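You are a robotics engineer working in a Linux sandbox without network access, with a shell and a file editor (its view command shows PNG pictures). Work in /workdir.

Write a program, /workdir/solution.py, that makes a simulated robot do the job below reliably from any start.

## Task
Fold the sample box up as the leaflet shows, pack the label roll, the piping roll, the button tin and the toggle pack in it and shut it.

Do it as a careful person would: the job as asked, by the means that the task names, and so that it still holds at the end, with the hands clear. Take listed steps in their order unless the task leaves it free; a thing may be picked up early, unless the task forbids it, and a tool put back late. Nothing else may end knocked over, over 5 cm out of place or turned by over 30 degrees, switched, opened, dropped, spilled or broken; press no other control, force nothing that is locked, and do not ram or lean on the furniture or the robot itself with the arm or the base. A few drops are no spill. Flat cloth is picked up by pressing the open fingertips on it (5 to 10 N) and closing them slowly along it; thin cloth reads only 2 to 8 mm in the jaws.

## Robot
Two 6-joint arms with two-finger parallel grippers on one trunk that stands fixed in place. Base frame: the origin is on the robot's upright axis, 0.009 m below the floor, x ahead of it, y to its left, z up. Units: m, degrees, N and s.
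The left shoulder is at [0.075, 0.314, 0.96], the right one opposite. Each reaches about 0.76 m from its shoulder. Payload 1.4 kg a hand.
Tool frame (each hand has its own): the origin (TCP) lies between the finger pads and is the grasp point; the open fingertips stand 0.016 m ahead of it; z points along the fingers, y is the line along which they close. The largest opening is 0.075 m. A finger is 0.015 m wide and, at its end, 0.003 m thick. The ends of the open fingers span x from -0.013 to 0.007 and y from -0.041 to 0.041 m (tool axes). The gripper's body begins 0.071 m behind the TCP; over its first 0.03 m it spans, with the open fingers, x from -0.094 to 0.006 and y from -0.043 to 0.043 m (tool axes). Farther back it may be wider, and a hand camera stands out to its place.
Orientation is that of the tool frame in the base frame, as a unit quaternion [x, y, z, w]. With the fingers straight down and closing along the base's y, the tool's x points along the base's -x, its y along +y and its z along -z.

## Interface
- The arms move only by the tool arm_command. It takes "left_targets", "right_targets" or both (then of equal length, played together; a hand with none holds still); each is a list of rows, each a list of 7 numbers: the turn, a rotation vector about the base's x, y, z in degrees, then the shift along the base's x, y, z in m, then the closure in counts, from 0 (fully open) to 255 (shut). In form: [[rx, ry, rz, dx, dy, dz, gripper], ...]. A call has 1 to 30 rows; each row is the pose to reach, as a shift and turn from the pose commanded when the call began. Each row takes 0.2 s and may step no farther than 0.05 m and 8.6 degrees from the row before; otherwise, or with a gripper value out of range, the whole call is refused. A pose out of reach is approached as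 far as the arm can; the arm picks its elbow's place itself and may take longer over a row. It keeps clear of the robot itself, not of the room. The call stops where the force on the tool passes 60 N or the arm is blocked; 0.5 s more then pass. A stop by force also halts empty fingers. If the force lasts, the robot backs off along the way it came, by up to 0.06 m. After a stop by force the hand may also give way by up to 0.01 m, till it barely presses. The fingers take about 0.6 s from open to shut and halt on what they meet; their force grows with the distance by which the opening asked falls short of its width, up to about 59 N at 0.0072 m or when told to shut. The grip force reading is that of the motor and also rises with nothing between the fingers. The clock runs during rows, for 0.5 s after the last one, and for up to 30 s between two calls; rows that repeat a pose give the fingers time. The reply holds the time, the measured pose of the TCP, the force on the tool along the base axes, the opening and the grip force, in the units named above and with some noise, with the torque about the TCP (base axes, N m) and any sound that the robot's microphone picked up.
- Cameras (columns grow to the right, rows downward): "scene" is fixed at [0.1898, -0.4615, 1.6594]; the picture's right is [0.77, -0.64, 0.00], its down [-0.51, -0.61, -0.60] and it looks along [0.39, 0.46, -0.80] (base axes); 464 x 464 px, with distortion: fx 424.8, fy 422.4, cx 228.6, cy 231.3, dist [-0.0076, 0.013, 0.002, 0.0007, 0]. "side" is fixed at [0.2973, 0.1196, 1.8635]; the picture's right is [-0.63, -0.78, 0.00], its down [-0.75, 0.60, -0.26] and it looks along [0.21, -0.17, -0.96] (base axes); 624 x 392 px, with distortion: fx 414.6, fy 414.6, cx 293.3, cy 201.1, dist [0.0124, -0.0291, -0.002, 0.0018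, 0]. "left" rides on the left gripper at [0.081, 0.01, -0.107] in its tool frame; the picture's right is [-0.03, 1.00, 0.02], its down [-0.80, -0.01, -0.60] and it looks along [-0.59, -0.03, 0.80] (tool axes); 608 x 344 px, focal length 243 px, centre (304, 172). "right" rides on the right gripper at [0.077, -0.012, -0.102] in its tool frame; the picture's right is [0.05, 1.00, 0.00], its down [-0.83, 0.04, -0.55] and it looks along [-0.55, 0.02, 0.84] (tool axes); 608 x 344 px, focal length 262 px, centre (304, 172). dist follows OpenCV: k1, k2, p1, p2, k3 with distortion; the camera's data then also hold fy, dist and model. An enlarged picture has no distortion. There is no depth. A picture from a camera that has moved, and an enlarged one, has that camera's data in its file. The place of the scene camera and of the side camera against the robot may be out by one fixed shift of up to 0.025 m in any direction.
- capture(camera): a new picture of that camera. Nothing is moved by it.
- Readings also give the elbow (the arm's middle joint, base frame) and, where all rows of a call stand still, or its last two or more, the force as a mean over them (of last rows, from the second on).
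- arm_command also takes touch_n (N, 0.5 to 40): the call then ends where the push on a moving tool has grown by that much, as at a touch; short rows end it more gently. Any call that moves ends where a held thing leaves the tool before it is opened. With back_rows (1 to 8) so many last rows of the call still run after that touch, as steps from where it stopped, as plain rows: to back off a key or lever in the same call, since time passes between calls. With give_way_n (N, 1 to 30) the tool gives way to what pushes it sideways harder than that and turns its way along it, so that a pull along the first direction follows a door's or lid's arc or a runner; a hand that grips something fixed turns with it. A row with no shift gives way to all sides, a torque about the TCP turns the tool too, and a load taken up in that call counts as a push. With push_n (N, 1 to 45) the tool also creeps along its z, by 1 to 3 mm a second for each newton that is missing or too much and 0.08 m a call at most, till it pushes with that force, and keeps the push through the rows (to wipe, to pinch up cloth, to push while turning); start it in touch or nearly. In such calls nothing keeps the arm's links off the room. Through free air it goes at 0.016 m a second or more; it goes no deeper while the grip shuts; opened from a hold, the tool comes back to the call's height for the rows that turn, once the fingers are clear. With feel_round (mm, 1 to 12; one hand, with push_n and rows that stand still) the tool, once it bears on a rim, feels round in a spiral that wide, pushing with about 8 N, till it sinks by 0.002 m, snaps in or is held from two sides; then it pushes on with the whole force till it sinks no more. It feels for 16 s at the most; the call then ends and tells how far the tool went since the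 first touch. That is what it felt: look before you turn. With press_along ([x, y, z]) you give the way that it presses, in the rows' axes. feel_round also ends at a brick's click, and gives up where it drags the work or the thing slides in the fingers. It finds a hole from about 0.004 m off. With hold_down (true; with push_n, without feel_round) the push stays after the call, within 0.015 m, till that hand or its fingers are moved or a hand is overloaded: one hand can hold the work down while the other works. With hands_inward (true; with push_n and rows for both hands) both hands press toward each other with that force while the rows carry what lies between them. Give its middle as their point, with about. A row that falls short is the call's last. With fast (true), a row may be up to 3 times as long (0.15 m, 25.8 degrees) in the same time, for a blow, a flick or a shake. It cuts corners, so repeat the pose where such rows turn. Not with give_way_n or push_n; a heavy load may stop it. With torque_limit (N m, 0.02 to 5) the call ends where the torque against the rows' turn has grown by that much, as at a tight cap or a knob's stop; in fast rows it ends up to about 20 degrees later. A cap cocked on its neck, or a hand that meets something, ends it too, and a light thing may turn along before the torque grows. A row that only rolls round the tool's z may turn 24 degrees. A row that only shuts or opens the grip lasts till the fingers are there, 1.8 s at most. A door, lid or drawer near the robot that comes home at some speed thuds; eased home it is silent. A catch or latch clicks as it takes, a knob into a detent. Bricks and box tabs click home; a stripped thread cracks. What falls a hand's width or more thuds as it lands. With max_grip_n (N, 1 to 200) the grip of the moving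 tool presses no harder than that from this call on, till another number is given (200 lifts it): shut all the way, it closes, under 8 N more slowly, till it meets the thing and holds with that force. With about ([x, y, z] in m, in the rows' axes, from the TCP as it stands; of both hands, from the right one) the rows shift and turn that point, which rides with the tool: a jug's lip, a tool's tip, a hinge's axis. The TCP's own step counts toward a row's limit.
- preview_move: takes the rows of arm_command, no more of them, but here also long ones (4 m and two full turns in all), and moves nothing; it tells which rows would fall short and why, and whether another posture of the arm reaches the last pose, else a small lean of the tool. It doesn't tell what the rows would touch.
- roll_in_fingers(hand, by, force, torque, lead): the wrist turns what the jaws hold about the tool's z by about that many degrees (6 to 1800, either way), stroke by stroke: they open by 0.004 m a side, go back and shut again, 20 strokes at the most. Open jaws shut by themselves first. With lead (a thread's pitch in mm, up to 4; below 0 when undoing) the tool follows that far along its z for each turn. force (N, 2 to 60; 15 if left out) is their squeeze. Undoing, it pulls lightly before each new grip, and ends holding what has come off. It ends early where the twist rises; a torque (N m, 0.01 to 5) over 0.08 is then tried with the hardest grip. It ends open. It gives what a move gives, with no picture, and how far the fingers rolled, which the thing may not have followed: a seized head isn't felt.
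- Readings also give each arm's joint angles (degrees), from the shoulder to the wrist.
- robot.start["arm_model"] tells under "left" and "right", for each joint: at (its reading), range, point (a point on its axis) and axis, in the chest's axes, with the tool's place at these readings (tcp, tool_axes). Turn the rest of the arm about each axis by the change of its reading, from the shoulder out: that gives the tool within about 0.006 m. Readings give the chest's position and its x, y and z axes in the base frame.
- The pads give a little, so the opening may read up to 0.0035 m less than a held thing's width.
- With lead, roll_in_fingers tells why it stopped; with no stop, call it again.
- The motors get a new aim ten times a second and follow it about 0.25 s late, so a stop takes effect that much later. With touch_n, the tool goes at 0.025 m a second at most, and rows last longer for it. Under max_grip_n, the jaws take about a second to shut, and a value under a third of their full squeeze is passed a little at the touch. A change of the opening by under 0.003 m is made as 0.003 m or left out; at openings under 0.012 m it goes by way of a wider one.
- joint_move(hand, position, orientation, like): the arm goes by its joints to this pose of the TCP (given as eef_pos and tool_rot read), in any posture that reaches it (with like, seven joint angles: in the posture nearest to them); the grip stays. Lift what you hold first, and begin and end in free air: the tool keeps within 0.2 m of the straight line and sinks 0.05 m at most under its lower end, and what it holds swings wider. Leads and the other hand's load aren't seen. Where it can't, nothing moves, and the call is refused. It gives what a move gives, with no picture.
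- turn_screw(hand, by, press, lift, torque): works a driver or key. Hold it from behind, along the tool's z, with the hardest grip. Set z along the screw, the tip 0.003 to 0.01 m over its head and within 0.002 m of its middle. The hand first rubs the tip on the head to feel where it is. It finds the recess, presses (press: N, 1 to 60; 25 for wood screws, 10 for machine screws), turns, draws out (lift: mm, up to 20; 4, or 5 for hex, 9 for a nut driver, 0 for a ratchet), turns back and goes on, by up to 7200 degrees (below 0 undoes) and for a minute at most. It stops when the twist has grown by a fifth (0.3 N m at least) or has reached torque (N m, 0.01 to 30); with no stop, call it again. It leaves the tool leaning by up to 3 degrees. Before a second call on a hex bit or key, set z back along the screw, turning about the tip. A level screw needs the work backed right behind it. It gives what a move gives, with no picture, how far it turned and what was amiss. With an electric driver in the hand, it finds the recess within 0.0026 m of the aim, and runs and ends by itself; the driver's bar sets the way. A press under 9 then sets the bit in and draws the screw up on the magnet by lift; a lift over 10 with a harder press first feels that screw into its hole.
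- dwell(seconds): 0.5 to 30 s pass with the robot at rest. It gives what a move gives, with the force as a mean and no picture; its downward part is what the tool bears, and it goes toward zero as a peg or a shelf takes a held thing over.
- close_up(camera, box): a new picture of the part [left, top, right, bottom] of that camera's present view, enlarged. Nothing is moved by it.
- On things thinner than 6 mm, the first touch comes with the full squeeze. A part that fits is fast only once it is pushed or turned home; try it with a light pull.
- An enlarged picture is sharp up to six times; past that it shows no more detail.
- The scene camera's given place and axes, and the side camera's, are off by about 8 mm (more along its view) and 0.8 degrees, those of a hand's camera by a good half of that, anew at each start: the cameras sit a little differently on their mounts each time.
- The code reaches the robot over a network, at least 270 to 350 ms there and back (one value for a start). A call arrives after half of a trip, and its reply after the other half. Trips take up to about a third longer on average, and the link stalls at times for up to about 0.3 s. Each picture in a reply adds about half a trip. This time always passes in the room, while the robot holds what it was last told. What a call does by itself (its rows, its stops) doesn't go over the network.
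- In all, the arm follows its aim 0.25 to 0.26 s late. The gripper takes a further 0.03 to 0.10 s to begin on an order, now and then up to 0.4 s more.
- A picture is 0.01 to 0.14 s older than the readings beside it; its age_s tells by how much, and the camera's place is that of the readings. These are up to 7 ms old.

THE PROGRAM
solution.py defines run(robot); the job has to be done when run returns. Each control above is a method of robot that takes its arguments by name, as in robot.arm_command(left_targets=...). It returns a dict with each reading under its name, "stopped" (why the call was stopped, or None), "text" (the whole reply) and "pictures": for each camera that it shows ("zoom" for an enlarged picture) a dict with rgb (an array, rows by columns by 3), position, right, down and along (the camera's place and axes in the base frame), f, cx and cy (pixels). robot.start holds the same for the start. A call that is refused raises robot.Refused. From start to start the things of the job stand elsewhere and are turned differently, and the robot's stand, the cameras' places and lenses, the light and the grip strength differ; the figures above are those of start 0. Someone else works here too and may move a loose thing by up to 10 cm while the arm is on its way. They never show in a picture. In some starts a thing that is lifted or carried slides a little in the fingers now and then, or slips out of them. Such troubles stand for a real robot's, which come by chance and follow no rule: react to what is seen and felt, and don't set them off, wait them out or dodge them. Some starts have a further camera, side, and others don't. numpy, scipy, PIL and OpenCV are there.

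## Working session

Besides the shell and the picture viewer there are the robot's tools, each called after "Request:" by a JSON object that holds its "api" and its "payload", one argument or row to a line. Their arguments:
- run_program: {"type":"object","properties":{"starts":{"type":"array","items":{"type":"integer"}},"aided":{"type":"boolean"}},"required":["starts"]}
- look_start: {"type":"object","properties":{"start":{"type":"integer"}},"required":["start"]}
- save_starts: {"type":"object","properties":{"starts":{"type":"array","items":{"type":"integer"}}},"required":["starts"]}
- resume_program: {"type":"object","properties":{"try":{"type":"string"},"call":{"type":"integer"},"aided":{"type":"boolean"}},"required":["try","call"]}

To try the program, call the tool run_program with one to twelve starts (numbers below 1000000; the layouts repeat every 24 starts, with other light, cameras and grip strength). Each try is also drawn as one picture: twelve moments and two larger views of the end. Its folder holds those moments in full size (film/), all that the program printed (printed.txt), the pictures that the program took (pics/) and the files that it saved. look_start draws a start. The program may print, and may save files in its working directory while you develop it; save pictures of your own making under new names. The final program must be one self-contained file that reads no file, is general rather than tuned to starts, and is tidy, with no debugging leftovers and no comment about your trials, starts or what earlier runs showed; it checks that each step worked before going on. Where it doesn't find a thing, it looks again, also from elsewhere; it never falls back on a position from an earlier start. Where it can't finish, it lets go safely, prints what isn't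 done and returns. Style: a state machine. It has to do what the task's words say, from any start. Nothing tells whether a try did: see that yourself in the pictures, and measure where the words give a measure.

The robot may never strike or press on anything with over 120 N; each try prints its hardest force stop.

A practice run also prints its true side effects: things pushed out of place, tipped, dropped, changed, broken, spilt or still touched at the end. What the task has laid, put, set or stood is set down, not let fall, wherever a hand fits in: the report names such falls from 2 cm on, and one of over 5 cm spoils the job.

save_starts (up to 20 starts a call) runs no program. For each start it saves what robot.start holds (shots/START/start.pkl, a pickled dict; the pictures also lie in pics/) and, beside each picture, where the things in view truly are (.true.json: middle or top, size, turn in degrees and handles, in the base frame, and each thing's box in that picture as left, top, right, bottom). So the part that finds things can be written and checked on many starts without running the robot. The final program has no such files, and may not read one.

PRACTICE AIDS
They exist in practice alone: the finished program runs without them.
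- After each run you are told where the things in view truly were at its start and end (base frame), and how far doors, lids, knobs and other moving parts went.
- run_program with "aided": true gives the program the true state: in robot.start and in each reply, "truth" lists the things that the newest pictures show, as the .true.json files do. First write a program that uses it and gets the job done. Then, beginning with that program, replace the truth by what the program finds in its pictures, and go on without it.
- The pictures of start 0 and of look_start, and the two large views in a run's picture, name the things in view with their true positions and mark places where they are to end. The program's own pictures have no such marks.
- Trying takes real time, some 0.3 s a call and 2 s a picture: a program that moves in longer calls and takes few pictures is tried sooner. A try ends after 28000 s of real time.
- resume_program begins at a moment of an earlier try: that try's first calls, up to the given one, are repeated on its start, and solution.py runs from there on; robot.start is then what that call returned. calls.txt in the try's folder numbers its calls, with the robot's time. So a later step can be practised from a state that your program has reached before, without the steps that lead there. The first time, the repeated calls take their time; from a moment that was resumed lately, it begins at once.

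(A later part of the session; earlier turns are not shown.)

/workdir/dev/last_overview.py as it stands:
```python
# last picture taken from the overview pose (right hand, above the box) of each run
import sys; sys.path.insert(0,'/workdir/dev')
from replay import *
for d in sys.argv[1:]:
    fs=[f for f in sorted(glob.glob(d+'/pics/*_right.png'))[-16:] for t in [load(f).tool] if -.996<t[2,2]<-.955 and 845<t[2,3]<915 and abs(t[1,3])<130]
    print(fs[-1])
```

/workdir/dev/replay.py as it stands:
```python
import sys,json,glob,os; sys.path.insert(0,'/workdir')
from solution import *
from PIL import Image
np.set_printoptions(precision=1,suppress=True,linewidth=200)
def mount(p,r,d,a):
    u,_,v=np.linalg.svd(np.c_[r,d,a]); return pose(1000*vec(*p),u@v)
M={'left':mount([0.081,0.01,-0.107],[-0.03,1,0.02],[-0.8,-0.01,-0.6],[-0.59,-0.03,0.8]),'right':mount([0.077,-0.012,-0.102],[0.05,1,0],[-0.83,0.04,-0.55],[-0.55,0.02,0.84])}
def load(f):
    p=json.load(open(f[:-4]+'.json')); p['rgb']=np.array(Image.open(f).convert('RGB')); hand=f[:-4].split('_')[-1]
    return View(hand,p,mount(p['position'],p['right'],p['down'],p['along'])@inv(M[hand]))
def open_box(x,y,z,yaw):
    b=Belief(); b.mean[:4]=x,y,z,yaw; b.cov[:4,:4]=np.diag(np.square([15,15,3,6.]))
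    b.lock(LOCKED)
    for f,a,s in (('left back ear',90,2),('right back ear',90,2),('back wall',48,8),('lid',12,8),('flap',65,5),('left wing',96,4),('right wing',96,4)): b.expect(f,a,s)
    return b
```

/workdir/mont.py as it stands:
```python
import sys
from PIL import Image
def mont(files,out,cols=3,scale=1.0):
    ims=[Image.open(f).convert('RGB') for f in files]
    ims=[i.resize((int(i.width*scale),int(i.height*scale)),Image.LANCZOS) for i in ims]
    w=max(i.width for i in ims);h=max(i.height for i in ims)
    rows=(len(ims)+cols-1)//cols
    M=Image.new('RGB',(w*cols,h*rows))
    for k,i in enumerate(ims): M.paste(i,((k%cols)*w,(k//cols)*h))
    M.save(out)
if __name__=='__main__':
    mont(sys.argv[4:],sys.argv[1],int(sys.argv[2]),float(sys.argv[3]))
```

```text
truly, at the start (base frame, m): sample box middle [0.415, -0.014, 0.74], turned -107.0 degrees; label roll middle [0.584, 0.181, 0.749]; sample box inside top [0.417, -0.014, 0.742], turned -107.0 degrees; piping roll middle [0.396, -0.407, 0.748]; button tin middle [0.453, 0.201, 0.749], turned -133.0 degrees; toggle pack middle [0.341, -0.236, 0.749], turned -10.0 degrees; sample box right front ear middle [0.29, -0.091, 0.74], turned to -0.0 degrees (shut 90.0, open 0.0); sample box right side middle [0.383, -0.119, 0.74], turned to 0.0 degrees (shut 90.0, open 0.0); sample box front wall middle [0.324, 0.013, 0.74], turned to -0.0 degrees (shut 90.0, open 0.0); sample box wall top middle [0.298, 0.021, 0.74], turned to -0.0 degrees (shut 90.0, open 0.0); sample box right back ear middle [0.474, -0.146, 0.74], turned to 0.0 degrees (shut 90.0, open 0.0); sample box inner wall middle [0.273, 0.029, 0.74], turned to 0.0 degrees (shut 90.0, open 0.0); sample box back wall middle [0.506, -0.041, 0.74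], turned to -0.0 degrees (shut 90.0, open 0.0); sample box right lid wing middle [0.567, -0.163, 0.74], turned to 0.0 degrees (shut 90.0, open 0.0); sample box left front ear middle [0.353, 0.119, 0.74], turned to -0.0 degrees (shut 90.0, open 0.0); sample box left side middle [0.447, 0.092, 0.74], turned to 0.0 degrees (shut 90.0, open 0.0)
truly, at the end (base frame, m): sample box middle [0.392, -0.07, 0.74], turned -2.0 degrees; label roll middle [0.424, -0.046, 0.752]; sample box inside top [0.392, -0.068, 0.742], turned -2.0 degrees; piping roll middle [0.357, -0.097, 0.751]; toggle pack middle [0.428, -0.094, 0.752], turned 178.0 degrees; sample box left front ear middle [0.333, -0.137, 0.764], turned to 89.6 degrees (shut 90.0, open 0.0); sample box wall top middle [0.39, -0.139, 0.788], turned to 85.9 degrees (shut 90.0, open 0.0); sample box front wall middle [0.39, -0.142, 0.764], turned to 89.4 degrees (shut 90.0, open 0.0); sample box inner wall middle [0.39, -0.135, 0.765], turned to 93.2 degrees (shut 90.0, open 0.0); sample box lid flap middle [0.391, -0.13, 0.762], turned to 84.5 degrees (shut 90.0, open 0.0); sample box right front ear middle [0.448, -0.14, 0.764], turned to 89.6 degrees (shut 90.0, open 0.0); sample box left side middle [0.306, -0.067, 0.764], turned to 89.7 degrees (shut 90.0, open 0.0); sample box left lid wing middle [0.313, -0.063, 0.767], turned to 98.4 degrees (shut 90.0, open 0.0); sample box lid middle [0.393, -0.063, 0.784], turned to 95.2 degrees (shut 90.0, open 0.0); sample box right lid wing middle [0.473, -0.068, 0.767], turned to 95.1 degrees (shut 90.0, open 0.0); sample box right side middle [0.479, -0.073, 0.764], turned to 89.7 degrees (shut 90.0, open 0.0)
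truly, parts that move: sample box right front ear turns from 90 (shut) to 0 (open) degrees: -0 at the start, -14.9 to 148.9 on the way, 89.6 at the end; sample box right side turns from 90 (shut) to 0 (open) degrees: 0 at the start, 0 to 141.6 on the way, 89.7 at the end; sample box front wall turns from 90 (shut) to 0 (open) degrees: -0 at the start, -0 to 91.2 on the way, 89.4 at the end; sample box wall top turns from 90 (shut) to 0 (open) degrees: -0 at the start, -0 to 98.3 on the way, 85.9 at the end; sample box right back ear turns from 90 (shut) to 0 (open) degrees: 0 at the start, -14.9 to 153.3 on the way, 89.4 at the end; sample box inner wall turns from 90 (shut) to 0 (open) degrees: 0 at the start, 0 to 100.9 on the way, 93.2 at the end; sample box back wall turns from 90 (shut) to 0 (open) degrees: -0 at the start, -0.8 to 90.6 on the way, 87.5 at the end; sample box right lid wing turns from 90 (shut) to 0 (open) degrees: 0 at the start, 0 to 161.3 on the way, 95.1 at the end

start 6012: the program ran to its end; ended at 1741 s after 603 calls; force stops 0; side effects: none; picture: runs/152_start6012/film.png
truly, at the start (base frame, m): sample box middle [0.5, 0.178, 0.733], turned -77.0 degrees; label roll middle [0.461, -0.079, 0.742]; sample box inside top [0.501, 0.179, 0.735], turned -77.0 degrees; piping roll middle [0.287, 0.214, 0.742]; button tin middle [0.358, 0.365, 0.741], turned -155.0 degrees; toggle pack middle [0.316, -0.06, 0.742], turned 42.0 degrees; sample box left front ear middle [0.38, 0.264, 0.733], turned to -0.0 degrees (shut 90.0, open 0.0); sample box inner wall middle [0.355, 0.146, 0.733], turned to 0.0 degrees (shut 90.0, open 0.0); sample box right front ear middle [0.429, 0.05, 0.733], turned to -0.0 degrees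 (shut 90.0, open 0.0); sample box wall top middle [0.38, 0.152, 0.733], turned to -0.0 degrees (shut 90.0, open 0.0); sample box front wall middle [0.407, 0.158, 0.733], turned to -0.0 degrees (shut 90.0, open 0.0); sample box left side middle [0.475, 0.286, 0.733], turned to 0.0 degrees (shut 90.0, open 0.0); sample box right side middle [0.524, 0.071, 0.733], turned to 0.0 degrees (shut 90.0, open 0.0); sample box left back ear middle [0.568, 0.306, 0.733], turned to 0.0 degrees (shut 90.0, open 0.0); sample box back wall middle [0.592, 0.199, 0.733], turned to -0.0 degrees (shut 90.0, open 0.0); sample box right back ear middle [0.616, 0.092, 0.733], turned to 0.0 degrees (shut 90.0, open 0.0)
truly, at the end (base frame, m): sample box middle [0.392, -0.054, 0.733], turned -1.0 degrees; label roll middle [0.356, -0.076, 0.745]; piping roll middle [0.428, -0.023, 0.745]; button tin middle [0.356, -0.009, 0.744], turned 98.0 degrees; sample box left front ear middle [0.333, -0.121, 0.757], turned to 89.6 degrees (shut 90.0, open 0.0); sample box wall top middle [0.39, -0.122, 0.781], turned to 85.4 degrees (shut 90.0, open 0.0); sample box front wall middle [0.39, -0.126, 0.757], turned to 89.4 degrees (shut 90.0, open 0.0); sample box inner wall middle [0.39, -0.118, 0.758], turned to 93.7 degrees (shut 90.0, open 0.0); sample box lid flap middle [0.39, -0.114, 0.762], turned to 87.3 degrees (shut 90.0, open 0.0); sample box left side middle [0.305, -0.052, 0.757], turned to 90.0 degrees (shut 90.0, open 0.0); sample box left lid wing middle [0.313, -0.048, 0.763], turned to 99.8 degrees (shut 90.0, open 0.0); sample box lid middle [0.392, -0.047, 0.781], turned to 92.2 degrees (shut 90.0, open 0.0); sample box left back ear middle [0.334, 0.016, 0.757], turned to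 89.4 degrees (shut 90.0, open 0.0); sample box back wall middle [0.394, 0.019, 0.757], turned to 87.3 degrees (shut 90.0, open 0.0); sample box right lid wing middle [0.471, -0.052, 0.763], turned to 99.9 degrees (shut 90.0, open 0.0); sample box right side middle [0.478, -0.056, 0.757], turned to 90.7 degrees (shut 90.0, open 0.0)
truly, parts that move: sample box left front ear turns from 90 (shut) to 0 (open) degrees: -0 at the start, -16.9 to 149.6 on the way, 89.6 at the end; sample box inner wall turns from 90 (shut) to 0 (open) degrees: 0 at the start, 0 to 108.2 on the way, 93.7 at the end; sample box right front ear turns from 90 (shut) to 0 (open) degrees: -0 at the start, -13.8 to 149.1 on the way, 89.6 at the end; sample box wall top turns from 90 (shut) to 0 (open) degrees: -0 at the start, -0 to 97.2 on the way, 85.4 at the end; sample box front wall turns from 90 (shut) to 0 (open) degrees: -0 at the start, -0 to 90.9 on the way, 89.4 at the end; sample box left side turns from 90 (shut) to 0 (open) degrees: 0 at the start, 0 to 142.1 on the way, 90 at the end; sample box right side turns from 90 (shut) to 0 (open) degrees: 0 at the start, 0 to 141.1 on the way, 90.7 at the end; sample box left back ear turns from 90 (shut) to 0 (open) degrees: 0 at the start, -16.9 to 153.7 on the way, 89.4 at the end
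While trying to fold up the lid's wings: the box is not where it was.

start 6013: the program ran to its end; ended at 1711 s after 590 calls; force stops 0; side effects: none; picture: runs/152_start6013/film.png
truly, at the start (base frame, m): sample box middle [0.387, -0.098, 0.733], turned -79.0 degrees; label roll middle [0.481, 0.126, 0.741]; sample box inside top [0.389, -0.097, 0.734], turned -79.0 degrees; piping roll middle [0.368, 0.125, 0.741]; button tin middle [0.561, -0.256, 0.742], turned -137.0 degrees; toggle pack middle [0.272, -0.337, 0.741], turned 29.0 degrees; sample box right front ear middle [0.312, -0.224, 0.733], turned to -0.0 degrees (shut 90.0, open 0.0); sample box wall top middle [0.267, -0.12, 0.733], turned to -0.0 degrees (shut 90.0, open 0.0); sample box front wall middle [0.294, -0.115, 0.733], turned to -0.0 degrees (shut 90.0, open 0.0); sample box inner wall middle [0.241, -0.125, 0.733], turned to 0.0 degrees (shut 90.0, open 0.0); sample box right side middle [0.407, -0.206, 0.733], turned to 0.0 degrees (shut 90.0, open 0.0); sample box left front ear middle [0.271, -0.007, 0.733], turned to -0.0 degrees (shut 90.0, open 0.0); sample box left side middle [0.367, 0.011, 0.733], turned to 0.0 degrees (shut 90.0, open 0.0); sample box right back ear middle [0.5, -0.188, 0.733], turned to 0.0 degrees (shut 90.0, open 0.0); sample box back wall middle [0.481, -0.08, 0.733], turned to -0.0 degrees (shut 90.0, open 0.0); pattern weight middle [0.701, 0.42, 0.758], turned 118.0 degrees
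truly, at the end (base frame, m): sample box middle [0.392, -0.058, 0.733], turned 1.0 degrees; label roll middle [0.419, -0.024, 0.744]; sample box inside top [0.392, -0.056, 0.734], turned 1.0 degrees; piping roll middle [0.351, -0.026, 0.744]; toggle pack middle [0.425, -0.077, 0.744], turned 180.0 degrees; sample box left front ear middle [0.336, -0.128, 0.756], turned to 89.6 degrees (shut 90.0, open 0.0); sample box wall top middle [0.393, -0.126, 0.78], turned to 85.6 degrees (shut 90.0, open 0.0); sample box front wall middle [0.393, -0.13, 0.756], turned to 89.4 degrees (shut 90.0, open 0.0); sample box inner wall middle [0.393, -0.123, 0.757], turned to 93.6 degrees (shut 90.0, open 0.0); sample box lid flap middle [0.393, -0.118, 0.754], turned to 84.3 degrees (shut 90.0, open 0.0); sample box right front ear middle [0.45, -0.125, 0.756], turned to 89.6 degrees (shut 90.0, open 0.0); sample box left side middle [0.305, -0.06, 0.756], turned to 90.1 degrees (shut 90.0, open 0.0); sample box left lid wing middle [0.312, -0.055, 0.759], turned to 98.8 degrees (shut 90.0, open 0.0); sample box lid middle [0.392, -0.051, 0.776], turned to 95.3 degrees (shut 90.0, open 0.0); sample box left back ear middle [0.33, 0.009, 0.756], turned to 89.4 degrees (shut 90.0, open 0.0); sample box right side middle [0.478, -0.056, 0.756], turned to 90.2 degrees (shut 90.0, open 0.0)
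truly, parts that move: sample box right front ear turns from 90 (shut) to 0 (open) degrees: -0 at the start, -15.1 to 147.7 on the way, 89.6 at the end; sample box wall top turns from 90 (shut) to 0 (open) degrees: -0 at the start, -0 to 97.9 on the way, 85.6 at the end; sample box front wall turns from 90 (shut) to 0 (open) degrees: -0 at the start, -0 to 91.2 on the way, 89.4 at the end; sample box inner wall turns from 90 (shut) to 0 (open) degrees: 0 at the start, 0 to 108.5 on the way, 93.6 at the end; sample box right side turns from 90 (shut) to 0 (open) degrees: 0 at the start, 0 to 141.7 on the way, 90.2 at the end; sample box left front ear turns from 90 (shut) to 0 (open) degrees: -0 at the start, -13.2 to 148.7 on the way, 89.6 at the end; sample box left side turns from 90 (shut) to 0 (open) degrees: 0 at the start, 0 to 140.8 on the way, 90.1 at the end; sample box right back ear turns from 90 (shut) to 0 (open) degrees: 0 at the start, -15 to 152.6 on the way, 89.4 at the end
While trying to fold up the lid's wings: the box is not where it was.

start 6014: the program ran to its end; ended at 1695 s after 591 calls; force stops 0; side effects: none; picture: runs/152_start6014/film.png
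truly, at the start (base frame, m): sample box middle [0.493, -0.16, 0.738], turned 77.0 degrees; label roll middle [0.332, 0.109, 0.746]; sample box inside top [0.491, -0.16, 0.739], turned 77.0 degrees; piping roll middle [0.331, -0.414, 0.746]; button tin middle [0.465, -0.331, 0.746], turned 69.0 degrees; toggle pack middle [0.491, 0.143, 0.747], turned -17.0 degrees; sample box right lid wing middle [0.332, -0.021, 0.738], turned to 0.0 degrees (shut 90.0, open 0.0); sample box left back ear middle [0.376, -0.246, 0.738], turned to 0.0 degrees (shut 90.0, open 0.0); sample box left lid wing middle [0.287, -0.215, 0.738], turned to 0.0 degrees (shut 90.0, open 0.0); sample box lid flap middle [0.229, -0.099, 0.738], turned to -0.0 degrees (shut 90.0, open 0.0); sample box lid middle [0.312, -0.119, 0.738], turned to -0.0 degrees (shut 90.0, open 0.0); sample box left side middle [0.468, -0.268, 0.738], turned to 0.0 degrees (shut 90.0, open 0.0); sample box right back ear middle [0.425, -0.032, 0.738], turned to 0.0 degrees (shut 90.0, open 0.0); sample box back wall middle [0.4, -0.139, 0.738], turned to -0.0 degrees (shut 90.0, open 0.0); sample box left front ear middle [0.563, -0.289, 0.738], turned to -0.0 degrees (shut 90.0, open 0.0); sample box right side middle [0.517, -0.053, 0.738], turned to 0.0 degrees (shut 90.0, open 0.0)
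truly, at the end (base frame, m): sample box middle [0.38, -0.057, 0.738], turned -2.0 degrees; sample box inside top [0.38, -0.055, 0.739], turned -2.0 degrees; piping roll middle [0.343, -0.078, 0.749]; button tin middle [0.409, -0.08, 0.749], turned 155.0 degrees; toggle pack middle [0.344, -0.013, 0.75], turned -9.0 degrees; sample box left front ear middle [0.321, -0.124, 0.761], turned to 89.6 degrees (shut 90.0, open 0.0); sample box wall top middle [0.378, -0.126, 0.785], turned to 84.4 degrees (shut 90.0, open 0.0); sample box front wall middle [0.378, -0.129, 0.762], turned to 89.4 degrees (shut 90.0, open 0.0); sample box inner wall middle [0.378, -0.122, 0.763], turned to 94.7 degrees (shut 90.0, open 0.0); sample box lid flap middle [0.379, -0.117, 0.759], turned to 84.8 degrees (shut 90.0, open 0.0); sample box right front ear middle [0.436, -0.127, 0.762], turned to 89.6 degrees (shut 90.0, open 0.0); sample box left side middle [0.294, -0.054, 0.762], turned to 90.6 degrees (shut 90.0, open 0.0); sample box left lid wing middle [0.301, -0.05, 0.764], turned to 99.8 degrees (shut 90.0, open 0.0); sample box lid middle [0.381, -0.05, 0.782], turned to 95.0 degrees (shut 90.0, open 0.0); sample box left back ear middle [0.323, 0.013, 0.761], turned to 90.0 degrees (shut 90.0, open 0.0); sample box back wall middle [0.382, 0.015, 0.762], turned to 87.9 degrees (shut 90.0, open 0.0)
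truly, parts that move: sample box right lid wing turns from 90 (shut) to 0 (open) degrees: 0 at the start, 0 to 166.1 on the way, 97.6 at the end; sample box left back ear turns from 90 (shut) to 0 (open) degrees: 0 at the start, -10.3 to 154.4 on the way, 90 at the end; sample box left lid wing turns from 90 (shut) to 0 (open) degrees: 0 at the start, 0 to 169.5 on the way, 99.8 at the end; sample box lid flap turns from 90 (shut) to 0 (open) degrees: -0 at the start, -0 to 118.2 on the way, 84.8 at the end; sample box lid turns from 90 (shut) to 0 (open) degrees: -0 at the start, -0.1 to 95 on the way, 95 at the end; sample box left side turns from 90 (shut) to 0 (open) degrees: 0 at the start, 0 to 139.4 on the way, 90.6 at the end; sample box right back ear turns from 90 (shut) to 0 (open) degrees: 0 at the start, -5 to 155.1 on the way, 90.1 at the end; sample box back wall turns from 90 (shut) to 0 (open) degrees: -0 at the start, -1 to 90.6 on the way, 87.9 at the end
While trying to fold up the lid's wings: the box is not where it was.

start 6018: the program ran to its end; ended at 1683 s after 578 calls; force stops 0; side effects: none; picture: runs/152_start6018/film.png
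truly, at the start (base frame, m): sample box middle [0.447, -0.134, 0.738], turned -99.0 degrees; label roll middle [0.366, -0.33, 0.746]; sample box inside top [0.449, -0.135, 0.739], turned -99.0 degrees; piping roll middle [0.692, 0.216, 0.747]; button tin middle [0.614, 0.133, 0.746], turned 22.0 degrees; toggle pack middle [0.558, -0.388, 0.746], turned -68.0 degrees; sample box right front ear middle [0.335, -0.229, 0.738], turned to -0.0 degrees (shut 90.0, open 0.0); sample box front wall middle [0.353, -0.12, 0.738], turned to -0.0 degrees (shut 90.0, open 0.0); sample box wall top middle [0.327, -0.116, 0.738], turned to -0.0 degrees (shut 90.0, open 0.0); sample box right side middle [0.431, -0.243, 0.738], turned to 0.0 degrees (shut 90.0, open 0.0); sample box inner wall middle [0.301, -0.112, 0.738], turned to -0.0 degrees (shut 90.0, open 0.0); sample box right back ear middle [0.524, -0.257, 0.738], turned to 0.0 degrees (shut 90.0, open 0.0); sample box left front ear middle [0.368, -0.011, 0.738], turned to -0.0 degrees (shut 90.0, open 0.0); sample box back wall middle [0.542, -0.149, 0.738], turned to -0.0 degrees (shut 90.0, open 0.0); sample box left side middle [0.464, -0.026, 0.738], turned to 0.0 degrees (shut 90.0, open 0.0); sample box left back ear middle [0.558, -0.04, 0.738], turned to 0.0 degrees (shut 90.0, open 0.0)
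truly, at the end (base frame, m): sample box middle [0.415, -0.072, 0.738], turned -6.0 degrees; sample box inside top [0.415, -0.071, 0.739], turned -6.0 degrees; piping roll middle [0.449, -0.047, 0.75]; button tin middle [0.383, -0.029, 0.749], turned -58.0 degrees; toggle pack middle [0.45, -0.101, 0.749], turned 176.0 degrees; sample box left front ear middle [0.351, -0.135, 0.761], turned to 89.6 degrees (shut 90.0, open 0.0); sample box wall top middle [0.408, -0.14, 0.785], turned to 83.8 degrees (shut 90.0, open 0.0); sample box front wall middle [0.408, -0.144, 0.761], turned to 89.4 degrees (shut 90.0, open 0.0); sample box inner wall middle [0.409, -0.137, 0.762], turned to 95.3 degrees (shut 90.0, open 0.0); sample box lid flap middle [0.409, -0.132, 0.767], turned to 87.3 degrees (shut 90.0, open 0.0); sample box right front ear middle [0.465, -0.146, 0.761], turned to 89.6 degrees (shut 90.0, open 0.0); sample box left side middle [0.329, -0.064, 0.761], turned to 90.0 degrees (shut 90.0, open 0.0); sample box left lid wing middle [0.337, -0.06, 0.768], turned to 99.2 degrees (shut 90.0, open 0.0); sample box lid middle [0.416, -0.065, 0.785], turned to 92.2 degrees (shut 90.0, open 0.0); sample box right lid wing middle [0.494, -0.076, 0.768], turned to 99.6 degrees (shut 90.0, open 0.0); sample box left back ear middle [0.362, 0.002, 0.761], turned to 89.4 degrees (shut 90.0, open 0.0)
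truly, parts that move: sample box right front ear turns from 90 (shut) to 0 (open) degrees: -0 at the start, -10.9 to 148.6 on the way, 89.6 at the end; sample box front wall turns from 90 (shut) to 0 (open) degrees: -0 at the start, -0 to 90.7 on the way, 89.4 at the end; sample box wall top turns from 90 (shut) to 0 (open) degrees: -0 at the start, -0 to 97.7 on the way, 83.8 at the end; sample box right side turns from 90 (shut) to 0 (open) degrees: 0 at the start, 0 to 139.7 on the way, 89.7 at the end; sample box inner wall turns from 90 (shut) to 0 (open) degrees: -0 at the start, -0 to 108.2 on the way, 95.3 at the end; sample box right back ear turns from 90 (shut) to 0 (open) degrees: 0 at the start, -10.8 to 153.5 on the way, 89.4 at the end; sample box left front ear turns from 90 (shut) to 0 (open) degrees: -0 at the start, -11.3 to 148.1 on the way, 89.6 at the end; sample box back wall turns from 90 (shut) to 0 (open) degrees: -0 at the start, -0.9 to 90.6 on the way, 87.3 at the end

start 6019: the program ran to its end; ended at 1743 s after 620 calls; force stops 0; side effects: none; picture: runs/152_start6019/film.png
truly, at the start (base frame, m): sample box middle [0.507, 0.14, 0.75], turned 98.0 degrees; label roll middle [0.519, 0.333, 0.758]; sample box inside top [0.506, 0.14, 0.752], turned 98.0 degrees; piping roll middle [0.473, -0.139, 0.758]; button tin middle [0.68, -0.117, 0.759], turned -47.0 degrees; toggle pack middle [0.444, 0.38, 0.759], turned -150.0 degrees; sample box right lid wing middle [0.308, 0.214, 0.75], turned to 0.0 degrees (shut 90.0, open 0.0); sample box right back ear middle [0.399, 0.237, 0.75], turned to 0.0 degrees (shut 90.0, open 0.0)
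truly, at the end (base frame, m): sample box middle [0.408, -0.051, 0.75], turned 3.0 degrees; label roll middle [0.439, -0.015, 0.761]; sample box inside top [0.408, -0.049, 0.752], turned 3.0 degrees; piping roll middle [0.375, -0.073, 0.761]; button tin middle [0.448, -0.07, 0.762], turned 29.0 degrees; toggle pack middle [0.37, -0.024, 0.762], turned -177.0 degrees; sample box left front ear middle [0.355, -0.122, 0.774], turned to 89.6 degrees (shut 90.0, open 0.0); sample box wall top middle [0.412, -0.119, 0.798], turned to 85.6 degrees (shut 90.0, open 0.0); sample box front wall middle [0.412, -0.122, 0.774], turned to 89.4 degrees (shut 90.0, open 0.0); sample box inner wall middle [0.412, -0.115, 0.775], turned to 93.5 degrees (shut 90.0, open 0.0); sample box lid flap middle [0.412, -0.111, 0.778], turned to 87.0 degrees (shut 90.0, open 0.0); sample box left side middle [0.321, -0.056, 0.774], turned to 89.6 degrees (shut 90.0, open 0.0); sample box left lid wing middle [0.329, -0.051, 0.78], turned to 99.9 degrees (shut 90.0, open 0.0); sample box right front ear middle [0.469, -0.115, 0.774], turned to 89.6 degrees (shut 90.0, open 0.0); sample box lid middle [0.408, -0.044, 0.798], turned to 92.6 degrees (shut 90.0, open 0.0); sample box left back ear middle [0.344, 0.014, 0.774], turned to 89.4 degrees (shut 90.0, open 0.0)
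truly, parts that move: sample box right lid wing turns from 90 (shut) to 0 (open) degrees: 0 at the start, 0 to 167.8 on the way, 99 at the end; sample box right back ear turns from 90 (shut) to 0 (open) degrees: 0 at the start, -17.2 to 152.4 on the way, 89.4 at the end; sample box right side turns from 90 (shut) to 0 (open) degrees: 0 at the start, 0 to 142.2 on the way, 89.4 at the end; sample box lid turns from 90 (shut) to 0 (open) degrees: -0 at the start, -0.4 to 92.6 on the way, 92.6 at the end; sample box lid flap turns from 90 (shut) to 0 (open) degrees: -0 at the start, -0 to 118.2 on the way, 87 at the end; sample box back wall turns from 90 (shut) to 0 (open) degrees: -0 at the start, -1 to 90.6 on the way, 87.3 at the end; sample box right front ear turns from 90 (shut) to 0 (open) degrees: -0 at the start, -17.2 to 147.3 on the way, 89.6 at the end; sample box left lid wing turns from 90 (shut) to 0 (open) degrees: 0 at the start, 0 to 169.4 on the way, 99.9 at the end

start 6020: the program ran to its end; ended at 1796 s after 627 calls; force stops 0; side effects: none; picture: runs/152_start6020/film.png
truly, at the start (base frame, m): sample box middle [0.513, 0.001, 0.742], turned -146.0 degrees; label roll middle [0.35, -0.227, 0.75]; sample box inside top [0.514, -0.001, 0.743], turned -146.0 degrees; piping roll middle [0.355, -0.364, 0.75]; button tin middle [0.506, 0.238, 0.751], turned -7.0 degrees; toggle pack middle [0.371, 0.174, 0.751], turned 13.0 degrees; sample box right front ear middle [0.367, 0.019, 0.742], turned to -0.0 degrees (shut 90.0, open 0.0); sample box inner wall middle [0.429, 0.123, 0.742], turned to 0.0 degrees (shut 90.0, open 0.0); sample box wall top middle [0.444, 0.102, 0.742], turned to -0.0 degrees (shut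 90.0, open 0.0); sample box front wall middle [0.459, 0.079, 0.742], turned to -0.0 degrees (shut 90.0, open 0.0); sample box right side middle [0.422, -0.062, 0.742], turned to 0.0 degrees (shut 90.0, open 0.0); sample box right back ear middle [0.476, -0.139, 0.742], turned to 0.0 degrees (shut 90.0, open 0.0); sample box right lid wing middle [0.537, -0.211, 0.742], turned to 0.0 degrees (shut 90.0, open 0.0); sample box left front ear middle [0.548, 0.143, 0.742], turned to -0.0 degrees (shut 90.0, open 0.0); sample box back wall middle [0.567, -0.078, 0.742], turned to -0.0 degrees (shut 90.0, open 0.0); sample box left side middle [0.604, 0.063, 0.742], turned to 0.0 degrees (shut 90.0, open 0.0)
truly, at the end (base frame, m): sample box middle [0.387, -0.054, 0.742], turned -1.0 degrees; label roll middle [0.353, -0.082, 0.753]; sample box inside top [0.387, -0.052, 0.743], turned -1.0 degrees; piping roll middle [0.424, -0.083, 0.753]; button tin middle [0.424, -0.025, 0.754], turned -30.0 degrees; toggle pack middle [0.355, -0.027, 0.754], turned -1.0 degrees; sample box left front ear middle [0.329, -0.122, 0.765], turned to 89.6 degrees (shut 90.0, open 0.0); sample box wall top middle [0.386, -0.123, 0.789], turned to 86.4 degrees (shut 90.0, open 0.0); sample box front wall middle [0.386, -0.126, 0.765], turned to 89.4 degrees (shut 90.0, open 0.0); sample box inner wall middle [0.386, -0.119, 0.766], turned to 92.8 degrees (shut 90.0, open 0.0); sample box lid flap middle [0.386, -0.114, 0.765], turned to 85.3 degrees (shut 90.0, open 0.0); sample box right front ear middle [0.444, -0.123, 0.765], turned to 89.6 degrees (shut 90.0, open 0.0); sample box left side middle [0.301, -0.053, 0.765], turned to 89.6 degrees (shut 90.0, open 0.0); sample box left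 lid wing middle [0.308, -0.048, 0.769], turned to 97.7 degrees (shut 90.0, open 0.0); sample box lid middle [0.387, -0.047, 0.787], turned to 94.4 degrees (shut 90.0, open 0.0); sample box left back ear middle [0.328, 0.015, 0.765], turned to 89.4 degrees (shut 90.0, open 0.0)
truly, parts that move: sample box right front ear turns from 90 (shut) to 0 (open) degrees: -0 at the start, -14.7 to 149.4 on the way, 89.6 at the end; sample box inner wall turns from 90 (shut) to 0 (open) degrees: 0 at the start, 0 to 111.6 on the way, 92.8 at the end; sample box wall top turns from 90 (shut) to 0 (open) degrees: -0 at the start, -0.1 to 98.5 on the way, 86.4 at the end; sample box front wall turns from 90 (shut) to 0 (open) degrees: -0 at the start, -0 to 91.1 on the way, 89.4 at the end; sample box right side turns from 90 (shut) to 0 (open) degrees: 0 at the start, 0 to 141.5 on the way, 89.6 at the end; sample box right back ear turns from 90 (shut) to 0 (open) degrees: 0 at the start, -14.7 to 153.4 on the way, 89.4 at the end; sample box right lid wing turns from 90 (shut) to 0 (open) degrees: 0 at the start, 0 to 155.9 on the way, 92 at the end; sample box left front ear turns from 90 (shut) to 0 (open) degrees: -0 at the start, -3.6 to 148.7 on the way, 89.6 at the end
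While trying to fold up the lid's wings: the box is not where it was.
While trying to fold up the lid's wings: the box is not where it was.

start 6021: the program ran to its end; ended at 1721 s after 599 calls; force stops 0; side effects: none; picture: runs/152_start6021/film.png
truly, at the start (base frame, m): sample box middle [0.497, -0.074, 0.74], turned 39.0 degrees; label roll middle [0.375, -0.371, 0.748]; sample box inside top [0.496, -0.073, 0.741], turned 39.0 degrees; piping roll middle [0.295, 0.172, 0.748]; button tin middle [0.458, 0.233, 0.749], turned -9.0 degrees; toggle pack middle [0.511, -0.339, 0.748], turned -107.0 degrees; sample box left side middle [0.412, -0.144, 0.74], turned to -0.0 degrees (shut 90.0, open 0.0); sample box left front ear middle [0.474, -0.22, 0.74], turned to 0.0 degrees (shut 90.0, open 0.0); sample box left back ear middle [0.352, -0.071, 0.74], turned to -0.0 degrees (shut 90.0, open 0.0); sample box left lid wing middle [0.301, 0.008, 0.74], turned to -0.0 degrees (shut 90.0, open 0.0); sample box front wall middle [0.558, -0.148, 0.74], turned to 0.0 degrees (shut 90.0, open 0.0); sample box back wall middle [0.437, -0.001, 0.74], turned to -0.0 degrees (shut 90.0, open 0.0); sample box wall top middle [0.575, -0.169, 0.74], turned to 0.0 degrees (shut 90.0, open 0.0); sample box inner wall middle [0.592, -0.189, 0.74], turned to -0.0 degrees (shut 90.0, open 0.0); sample box lid middle [0.38, 0.069, 0.74], turned to 0.0 degrees (shut 90.0, open 0.0); sample box lid flap middle [0.325, 0.135, 0.74], turned to -0.0 degrees (shut 90.0, open 0.0)
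truly, at the end (base frame, m): sample box middle [0.395, -0.051, 0.74], turned 0.0 degrees; label roll middle [0.36, -0.07, 0.751]; sample box inside top [0.395, -0.05, 0.741], turned 0.0 degrees; piping roll middle [0.429, -0.017, 0.751]; button tin middle [0.358, -0.011, 0.752], turned -97.0 degrees; sample box left front ear middle [0.338, -0.12, 0.763], turned to 89.6 degrees (shut 90.0, open 0.0); sample box wall top middle [0.395, -0.12, 0.787], turned to 84.7 degrees (shut 90.0, open 0.0); sample box front wall middle [0.395, -0.123, 0.763], turned to 89.4 degrees (shut 90.0, open 0.0); sample box inner wall middle [0.395, -0.116, 0.764], turned to 94.4 degrees (shut 90.0, open 0.0); sample box lid flap middle [0.395, -0.112, 0.767], turned to 86.7 degrees (shut 90.0, open 0.0); sample box right front ear middle [0.452, -0.12, 0.763], turned to 89.6 degrees (shut 90.0, open 0.0); sample box left side middle [0.309, -0.051, 0.763], turned to 89.9 degrees (shut 90.0, open 0.0); sample box left lid wing middle [0.316, -0.047, 0.769], turned to 99.3 degrees (shut 90.0, open 0.0); sample box lid middle [0.395, -0.044, 0.786], turned to 93.0 degrees (shut 90.0, open 0.0); sample box left back ear middle [0.335, 0.017, 0.763], turned to 89.4 degrees (shut 90.0, open 0.0); sample box back wall middle [0.395, 0.021, 0.763], turned to 87.4 degrees (shut 90.0, open 0.0)
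truly, parts that move: sample box left side turns from 90 (shut) to 0 (open) degrees: -0 at the start, -0 to 138.5 on the way, 89.9 at the end; sample box left front ear turns from 90 (shut) to 0 (open) degrees: 0 at the start, -8.3 to 147.4 on the way, 89.6 at the end; sample box left back ear turns from 90 (shut) to 0 (open) degrees: -0 at the start, -8.3 to 152.9 on the way, 89.4 at the end; sample box left lid wing turns from 90 (shut) to 0 (open) degrees: -0 at the start, -0 to 168.4 on the way, 99.3 at the end; sample box front wall turns from 90 (shut) to 0 (open) degrees: 0 at the start, 0 to 91.3 on the way, 89.4 at the end; sample box back wall turns from 90 (shut) to 0 (open) degrees: -0 at the start, -1 to 90.6 on the way, 87.4 at the end; sample box wall top turns from 90 (shut) to 0 (open) degrees: 0 at the start, 0 to 96.6 on the way, 84.7 at the end; sample box inner wall turns from 90 (shut) to 0 (open) degrees: -0 at the start, -0 to 105.9 on the way, 94.4 at the end
While trying to fold up the lid's wings: the box is not where it was.

start 6022: the program ran to its end; ended at 1673 s after 571 calls; force stops 0; side effects: none; picture: runs/152_start6022/film.png
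truly, at the start (base frame, m): sample box middle [0.443, 0.111, 0.739], turned -119.0 degrees; label roll middle [0.643, 0.255, 0.746]; sample box inside top [0.444, 0.11, 0.74], turned -119.0 degrees; piping roll middle [0.331, 0.322, 0.746]; button tin middle [0.381, -0.264, 0.748], turned -132.0 degrees; toggle pack middle [0.288, -0.076, 0.748], turned -134.0 degrees; sample box inner wall middle [0.313, 0.183, 0.739], turned to 0.0 degrees (shut 90.0, open 0.0); sample box wall top middle [0.336, 0.17, 0.739], turned to -0.0 degrees (shut 90.0, open 0.0); sample box front wall middle [0.36, 0.157, 0.739], turned to -0.0 degrees (shut 90.0, open 0.0); sample box left front ear middle [0.411, 0.254, 0.739], turned to -0.0 degrees (shut 90.0, open 0.0); sample box right front ear middle [0.304, 0.062, 0.739], turned to -0.0 degrees (shut 90.0, open 0.0); sample box right side middle [0.389, 0.014, 0.739], turned to 0.0 degrees (shut 90.0, open 0.0); sample box left side middle [0.497, 0.207, 0.739], turned to 0.0 degrees (shut 90.0, open 0.0); sample box right back ear middle [0.472, -0.032, 0.739], turned to 0.0 degrees (shut 90.0, open 0.0); sample box back wall middle [0.526, 0.064, 0.739], turned to -0.0 degrees (shut 90.0, open 0.0); sample box left back ear middle [0.579, 0.16, 0.739], turned to 0.0 degrees (shut 90.0, open 0.0)
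truly, at the end (base frame, m): sample box middle [0.397, -0.061, 0.739], turned -2.0 degrees; label roll middle [0.424, -0.033, 0.749]; piping roll middle [0.358, -0.024, 0.749]; button tin middle [0.36, -0.078, 0.751], turned -52.0 degrees; toggle pack middle [0.43, -0.086, 0.751], turned -2.0 degrees; sample box left front ear middle [0.337, -0.127, 0.762], turned to 89.6 degrees (shut 90.0, open 0.0); sample box wall top middle [0.394, -0.129, 0.786], turned to 86.9 degrees (shut 90.0, open 0.0); sample box front wall middle [0.394, -0.133, 0.762], turned to 89.4 degrees (shut 90.0, open 0.0); sample box inner wall middle [0.395, -0.126, 0.763], turned to 92.3 degrees (shut 90.0, open 0.0); sample box lid flap middle [0.395, -0.121, 0.766], turned to 86.9 degrees (shut 90.0, open 0.0); sample box right front ear middle [0.452, -0.132, 0.762], turned to 89.6 degrees (shut 90.0, open 0.0); sample box left side middle [0.31, -0.058, 0.762], turned to 89.7 degrees (shut 90.0, open 0.0); sample box left lid wing middle [0.317, -0.054, 0.768], turned to 94.1 degrees (shut 90.0, open 0.0); sample box lid middle [0.397, -0.054, 0.786], turned to 92.7 degrees (shut 90.0, open 0.0); sample box left back ear middle [0.34, 0.01, 0.762], turned to 89.4 degrees (shut 90.0, open 0.0); sample box right lid wing middle [0.479, -0.06, 0.768], turned to 91.6 degrees (shut 90.0, open 0.0)
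truly, parts that move: sample box inner wall turns from 90 (shut) to 0 (open) degrees: 0 at the start, 0 to 101.6 on the way, 92.3 at the end; sample box wall top turns from 90 (shut) to 0 (open) degrees: -0 at the start, -0 to 97 on the way, 86.9 at the end; sample box front wall turns from 90 (shut) to 0 (open) degrees: -0 at the start, -0 to 91.3 on the way, 89.4 at the end; sample box left front ear turns from 90 (shut) to 0 (open) degrees: -0 at the start, -12.3 to 146.7 on the way, 89.6 at the end; sample box right front ear turns from 90 (shut) to 0 (open) degrees: -0 at the start, -4.9 to 148.9 on the way, 89.6 at the end; sample box right side turns from 90 (shut) to 0 (open) degrees: 0 at the start, 0 to 136.8 on the way, 89.6 at the end; sample box left side turns from 90 (shut) to 0 (open) degrees: 0 at the start, 0 to 140.4 on the way, 89.7 at the end; sample box right back ear turns from 90 (shut) to 0 (open) degrees: 0 at the start, -4.9 to 154.5 on the way, 89.4 at the end
```

```bash
cd /workdir; export OMP_NUM_THREADS=1; fs=$(python3 dev/last_overview.py runs/152_start{6002,6005,6012,6013,6014,6018,6021}); echo $fs; python3 mont.py /tmp/m.png 3 0.75 $fs; grep -H . runs/152_*/printed.txt | cut -c1-130; ls runs/152_start6002/film; cmp solution.py dev/final_152.py && cmp solution.py runs/152_start6022/solution.py && echo same; awk 'length>120' solution.py | wc -l; grep -n -i "open(\|pickle\|truth\|debug\|trial\|print(" solution.py; wc -l solution.py
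```

```text
runs/152_start6002/pics/599_right.png runs/152_start6005/pics/607_right.png runs/152_start6012/pics/604_right.png runs/152_start6013/pics/590_right.png runs/152_start6014/pics/589_right.png runs/152_start6018/pics/580_right.png runs/152_start6021/pics/598_right.png
runs/152_start6004/printed.txt:While trying to fold up the lid's wings: the box is not where it was.
runs/152_start6012/printed.txt:While trying to fold up the lid's wings: the box is not where it was.
runs/152_start6013/printed.txt:While trying to fold up the lid's wings: the box is not where it was.
runs/152_start6014/printed.txt:While trying to fold up the lid's wings: the box is not where it was.
runs/152_start6020/printed.txt:While trying to fold up the lid's wings: the box is not where it was.
runs/152_start6020/printed.txt:While trying to fold up the lid's wings: the box is not where it was.
runs/152_start6021/printed.txt:While trying to fold up the lid's wings: the box is not where it was.
00_0s.png
01_41s.png
02_122s.png
03_179s.png
04_264s.png
05_381s.png
06_605s.png
07_834s.png
08_1030s.png
09_1209s.png
10_1494s.png
11_1737s.png
same
0
577:            def misses(trial):
578:                return ((found - view.pixels(edge_points(self.poses(trial), chosen))) * normals).sum(1)
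2066:            print(f"While trying to {getattr(job, state).__doc__}: {trouble}.")
2071:        print(f"Not done: {getattr(job, undone).__doc__}.")
2071 solution.py
```

View /tmp/m.png

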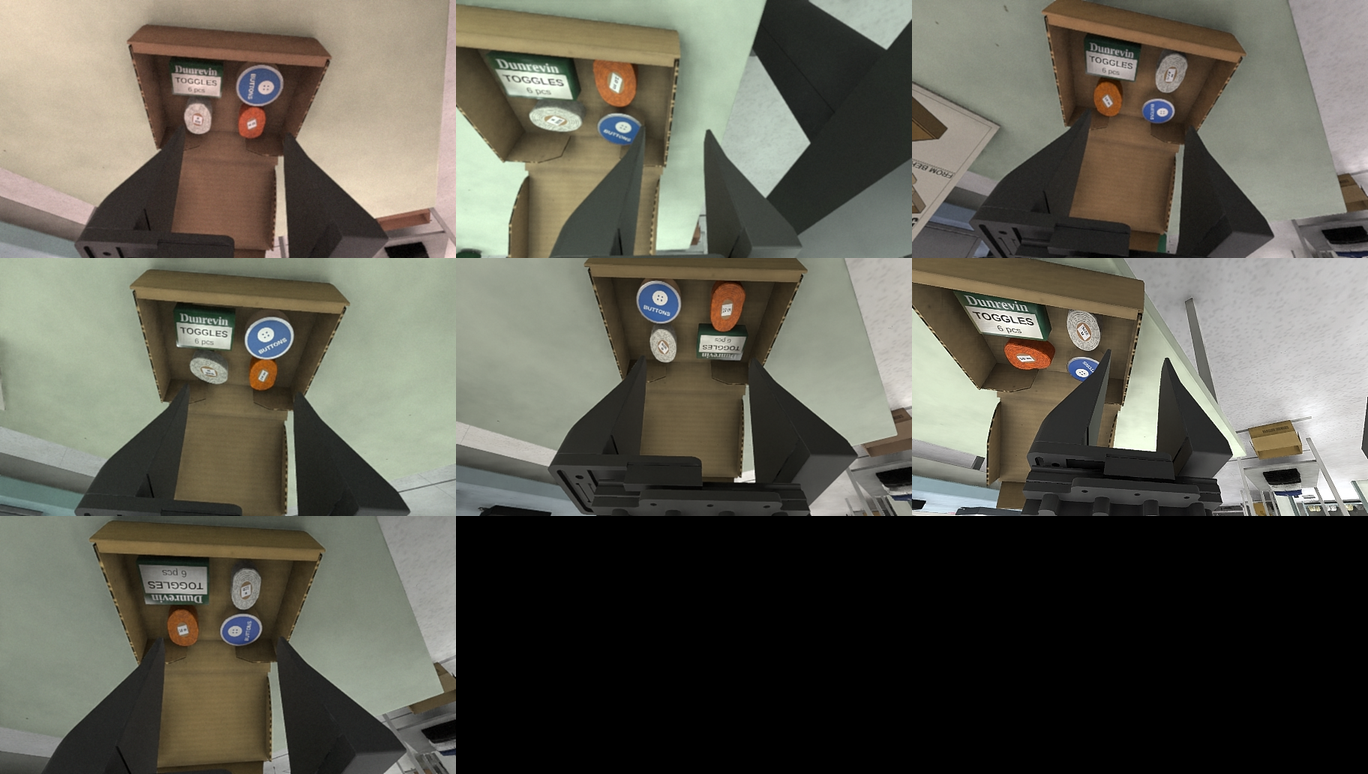

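View /workdir/runs/152_start6002/film.png

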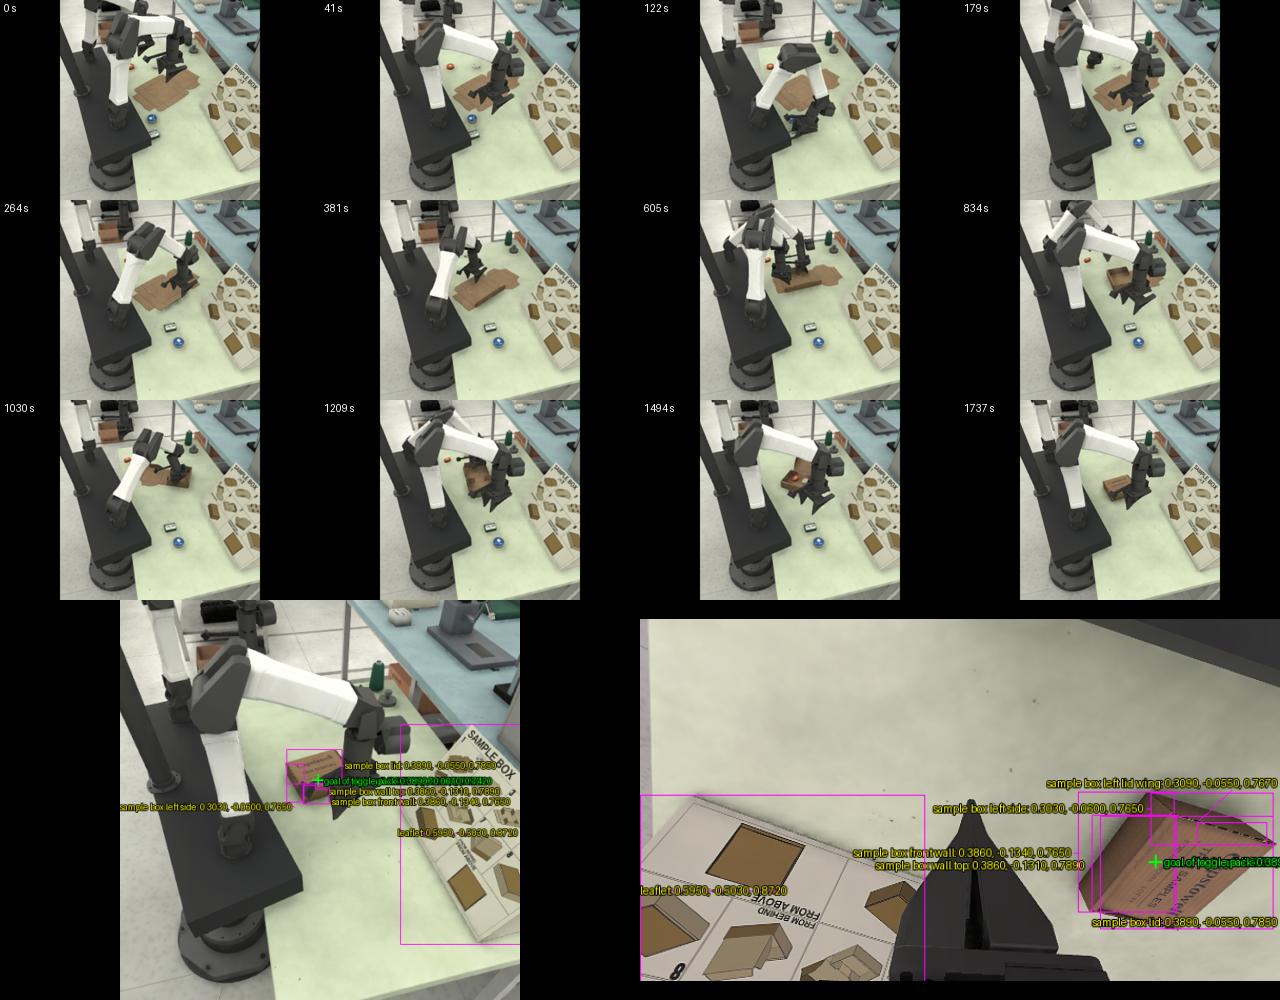

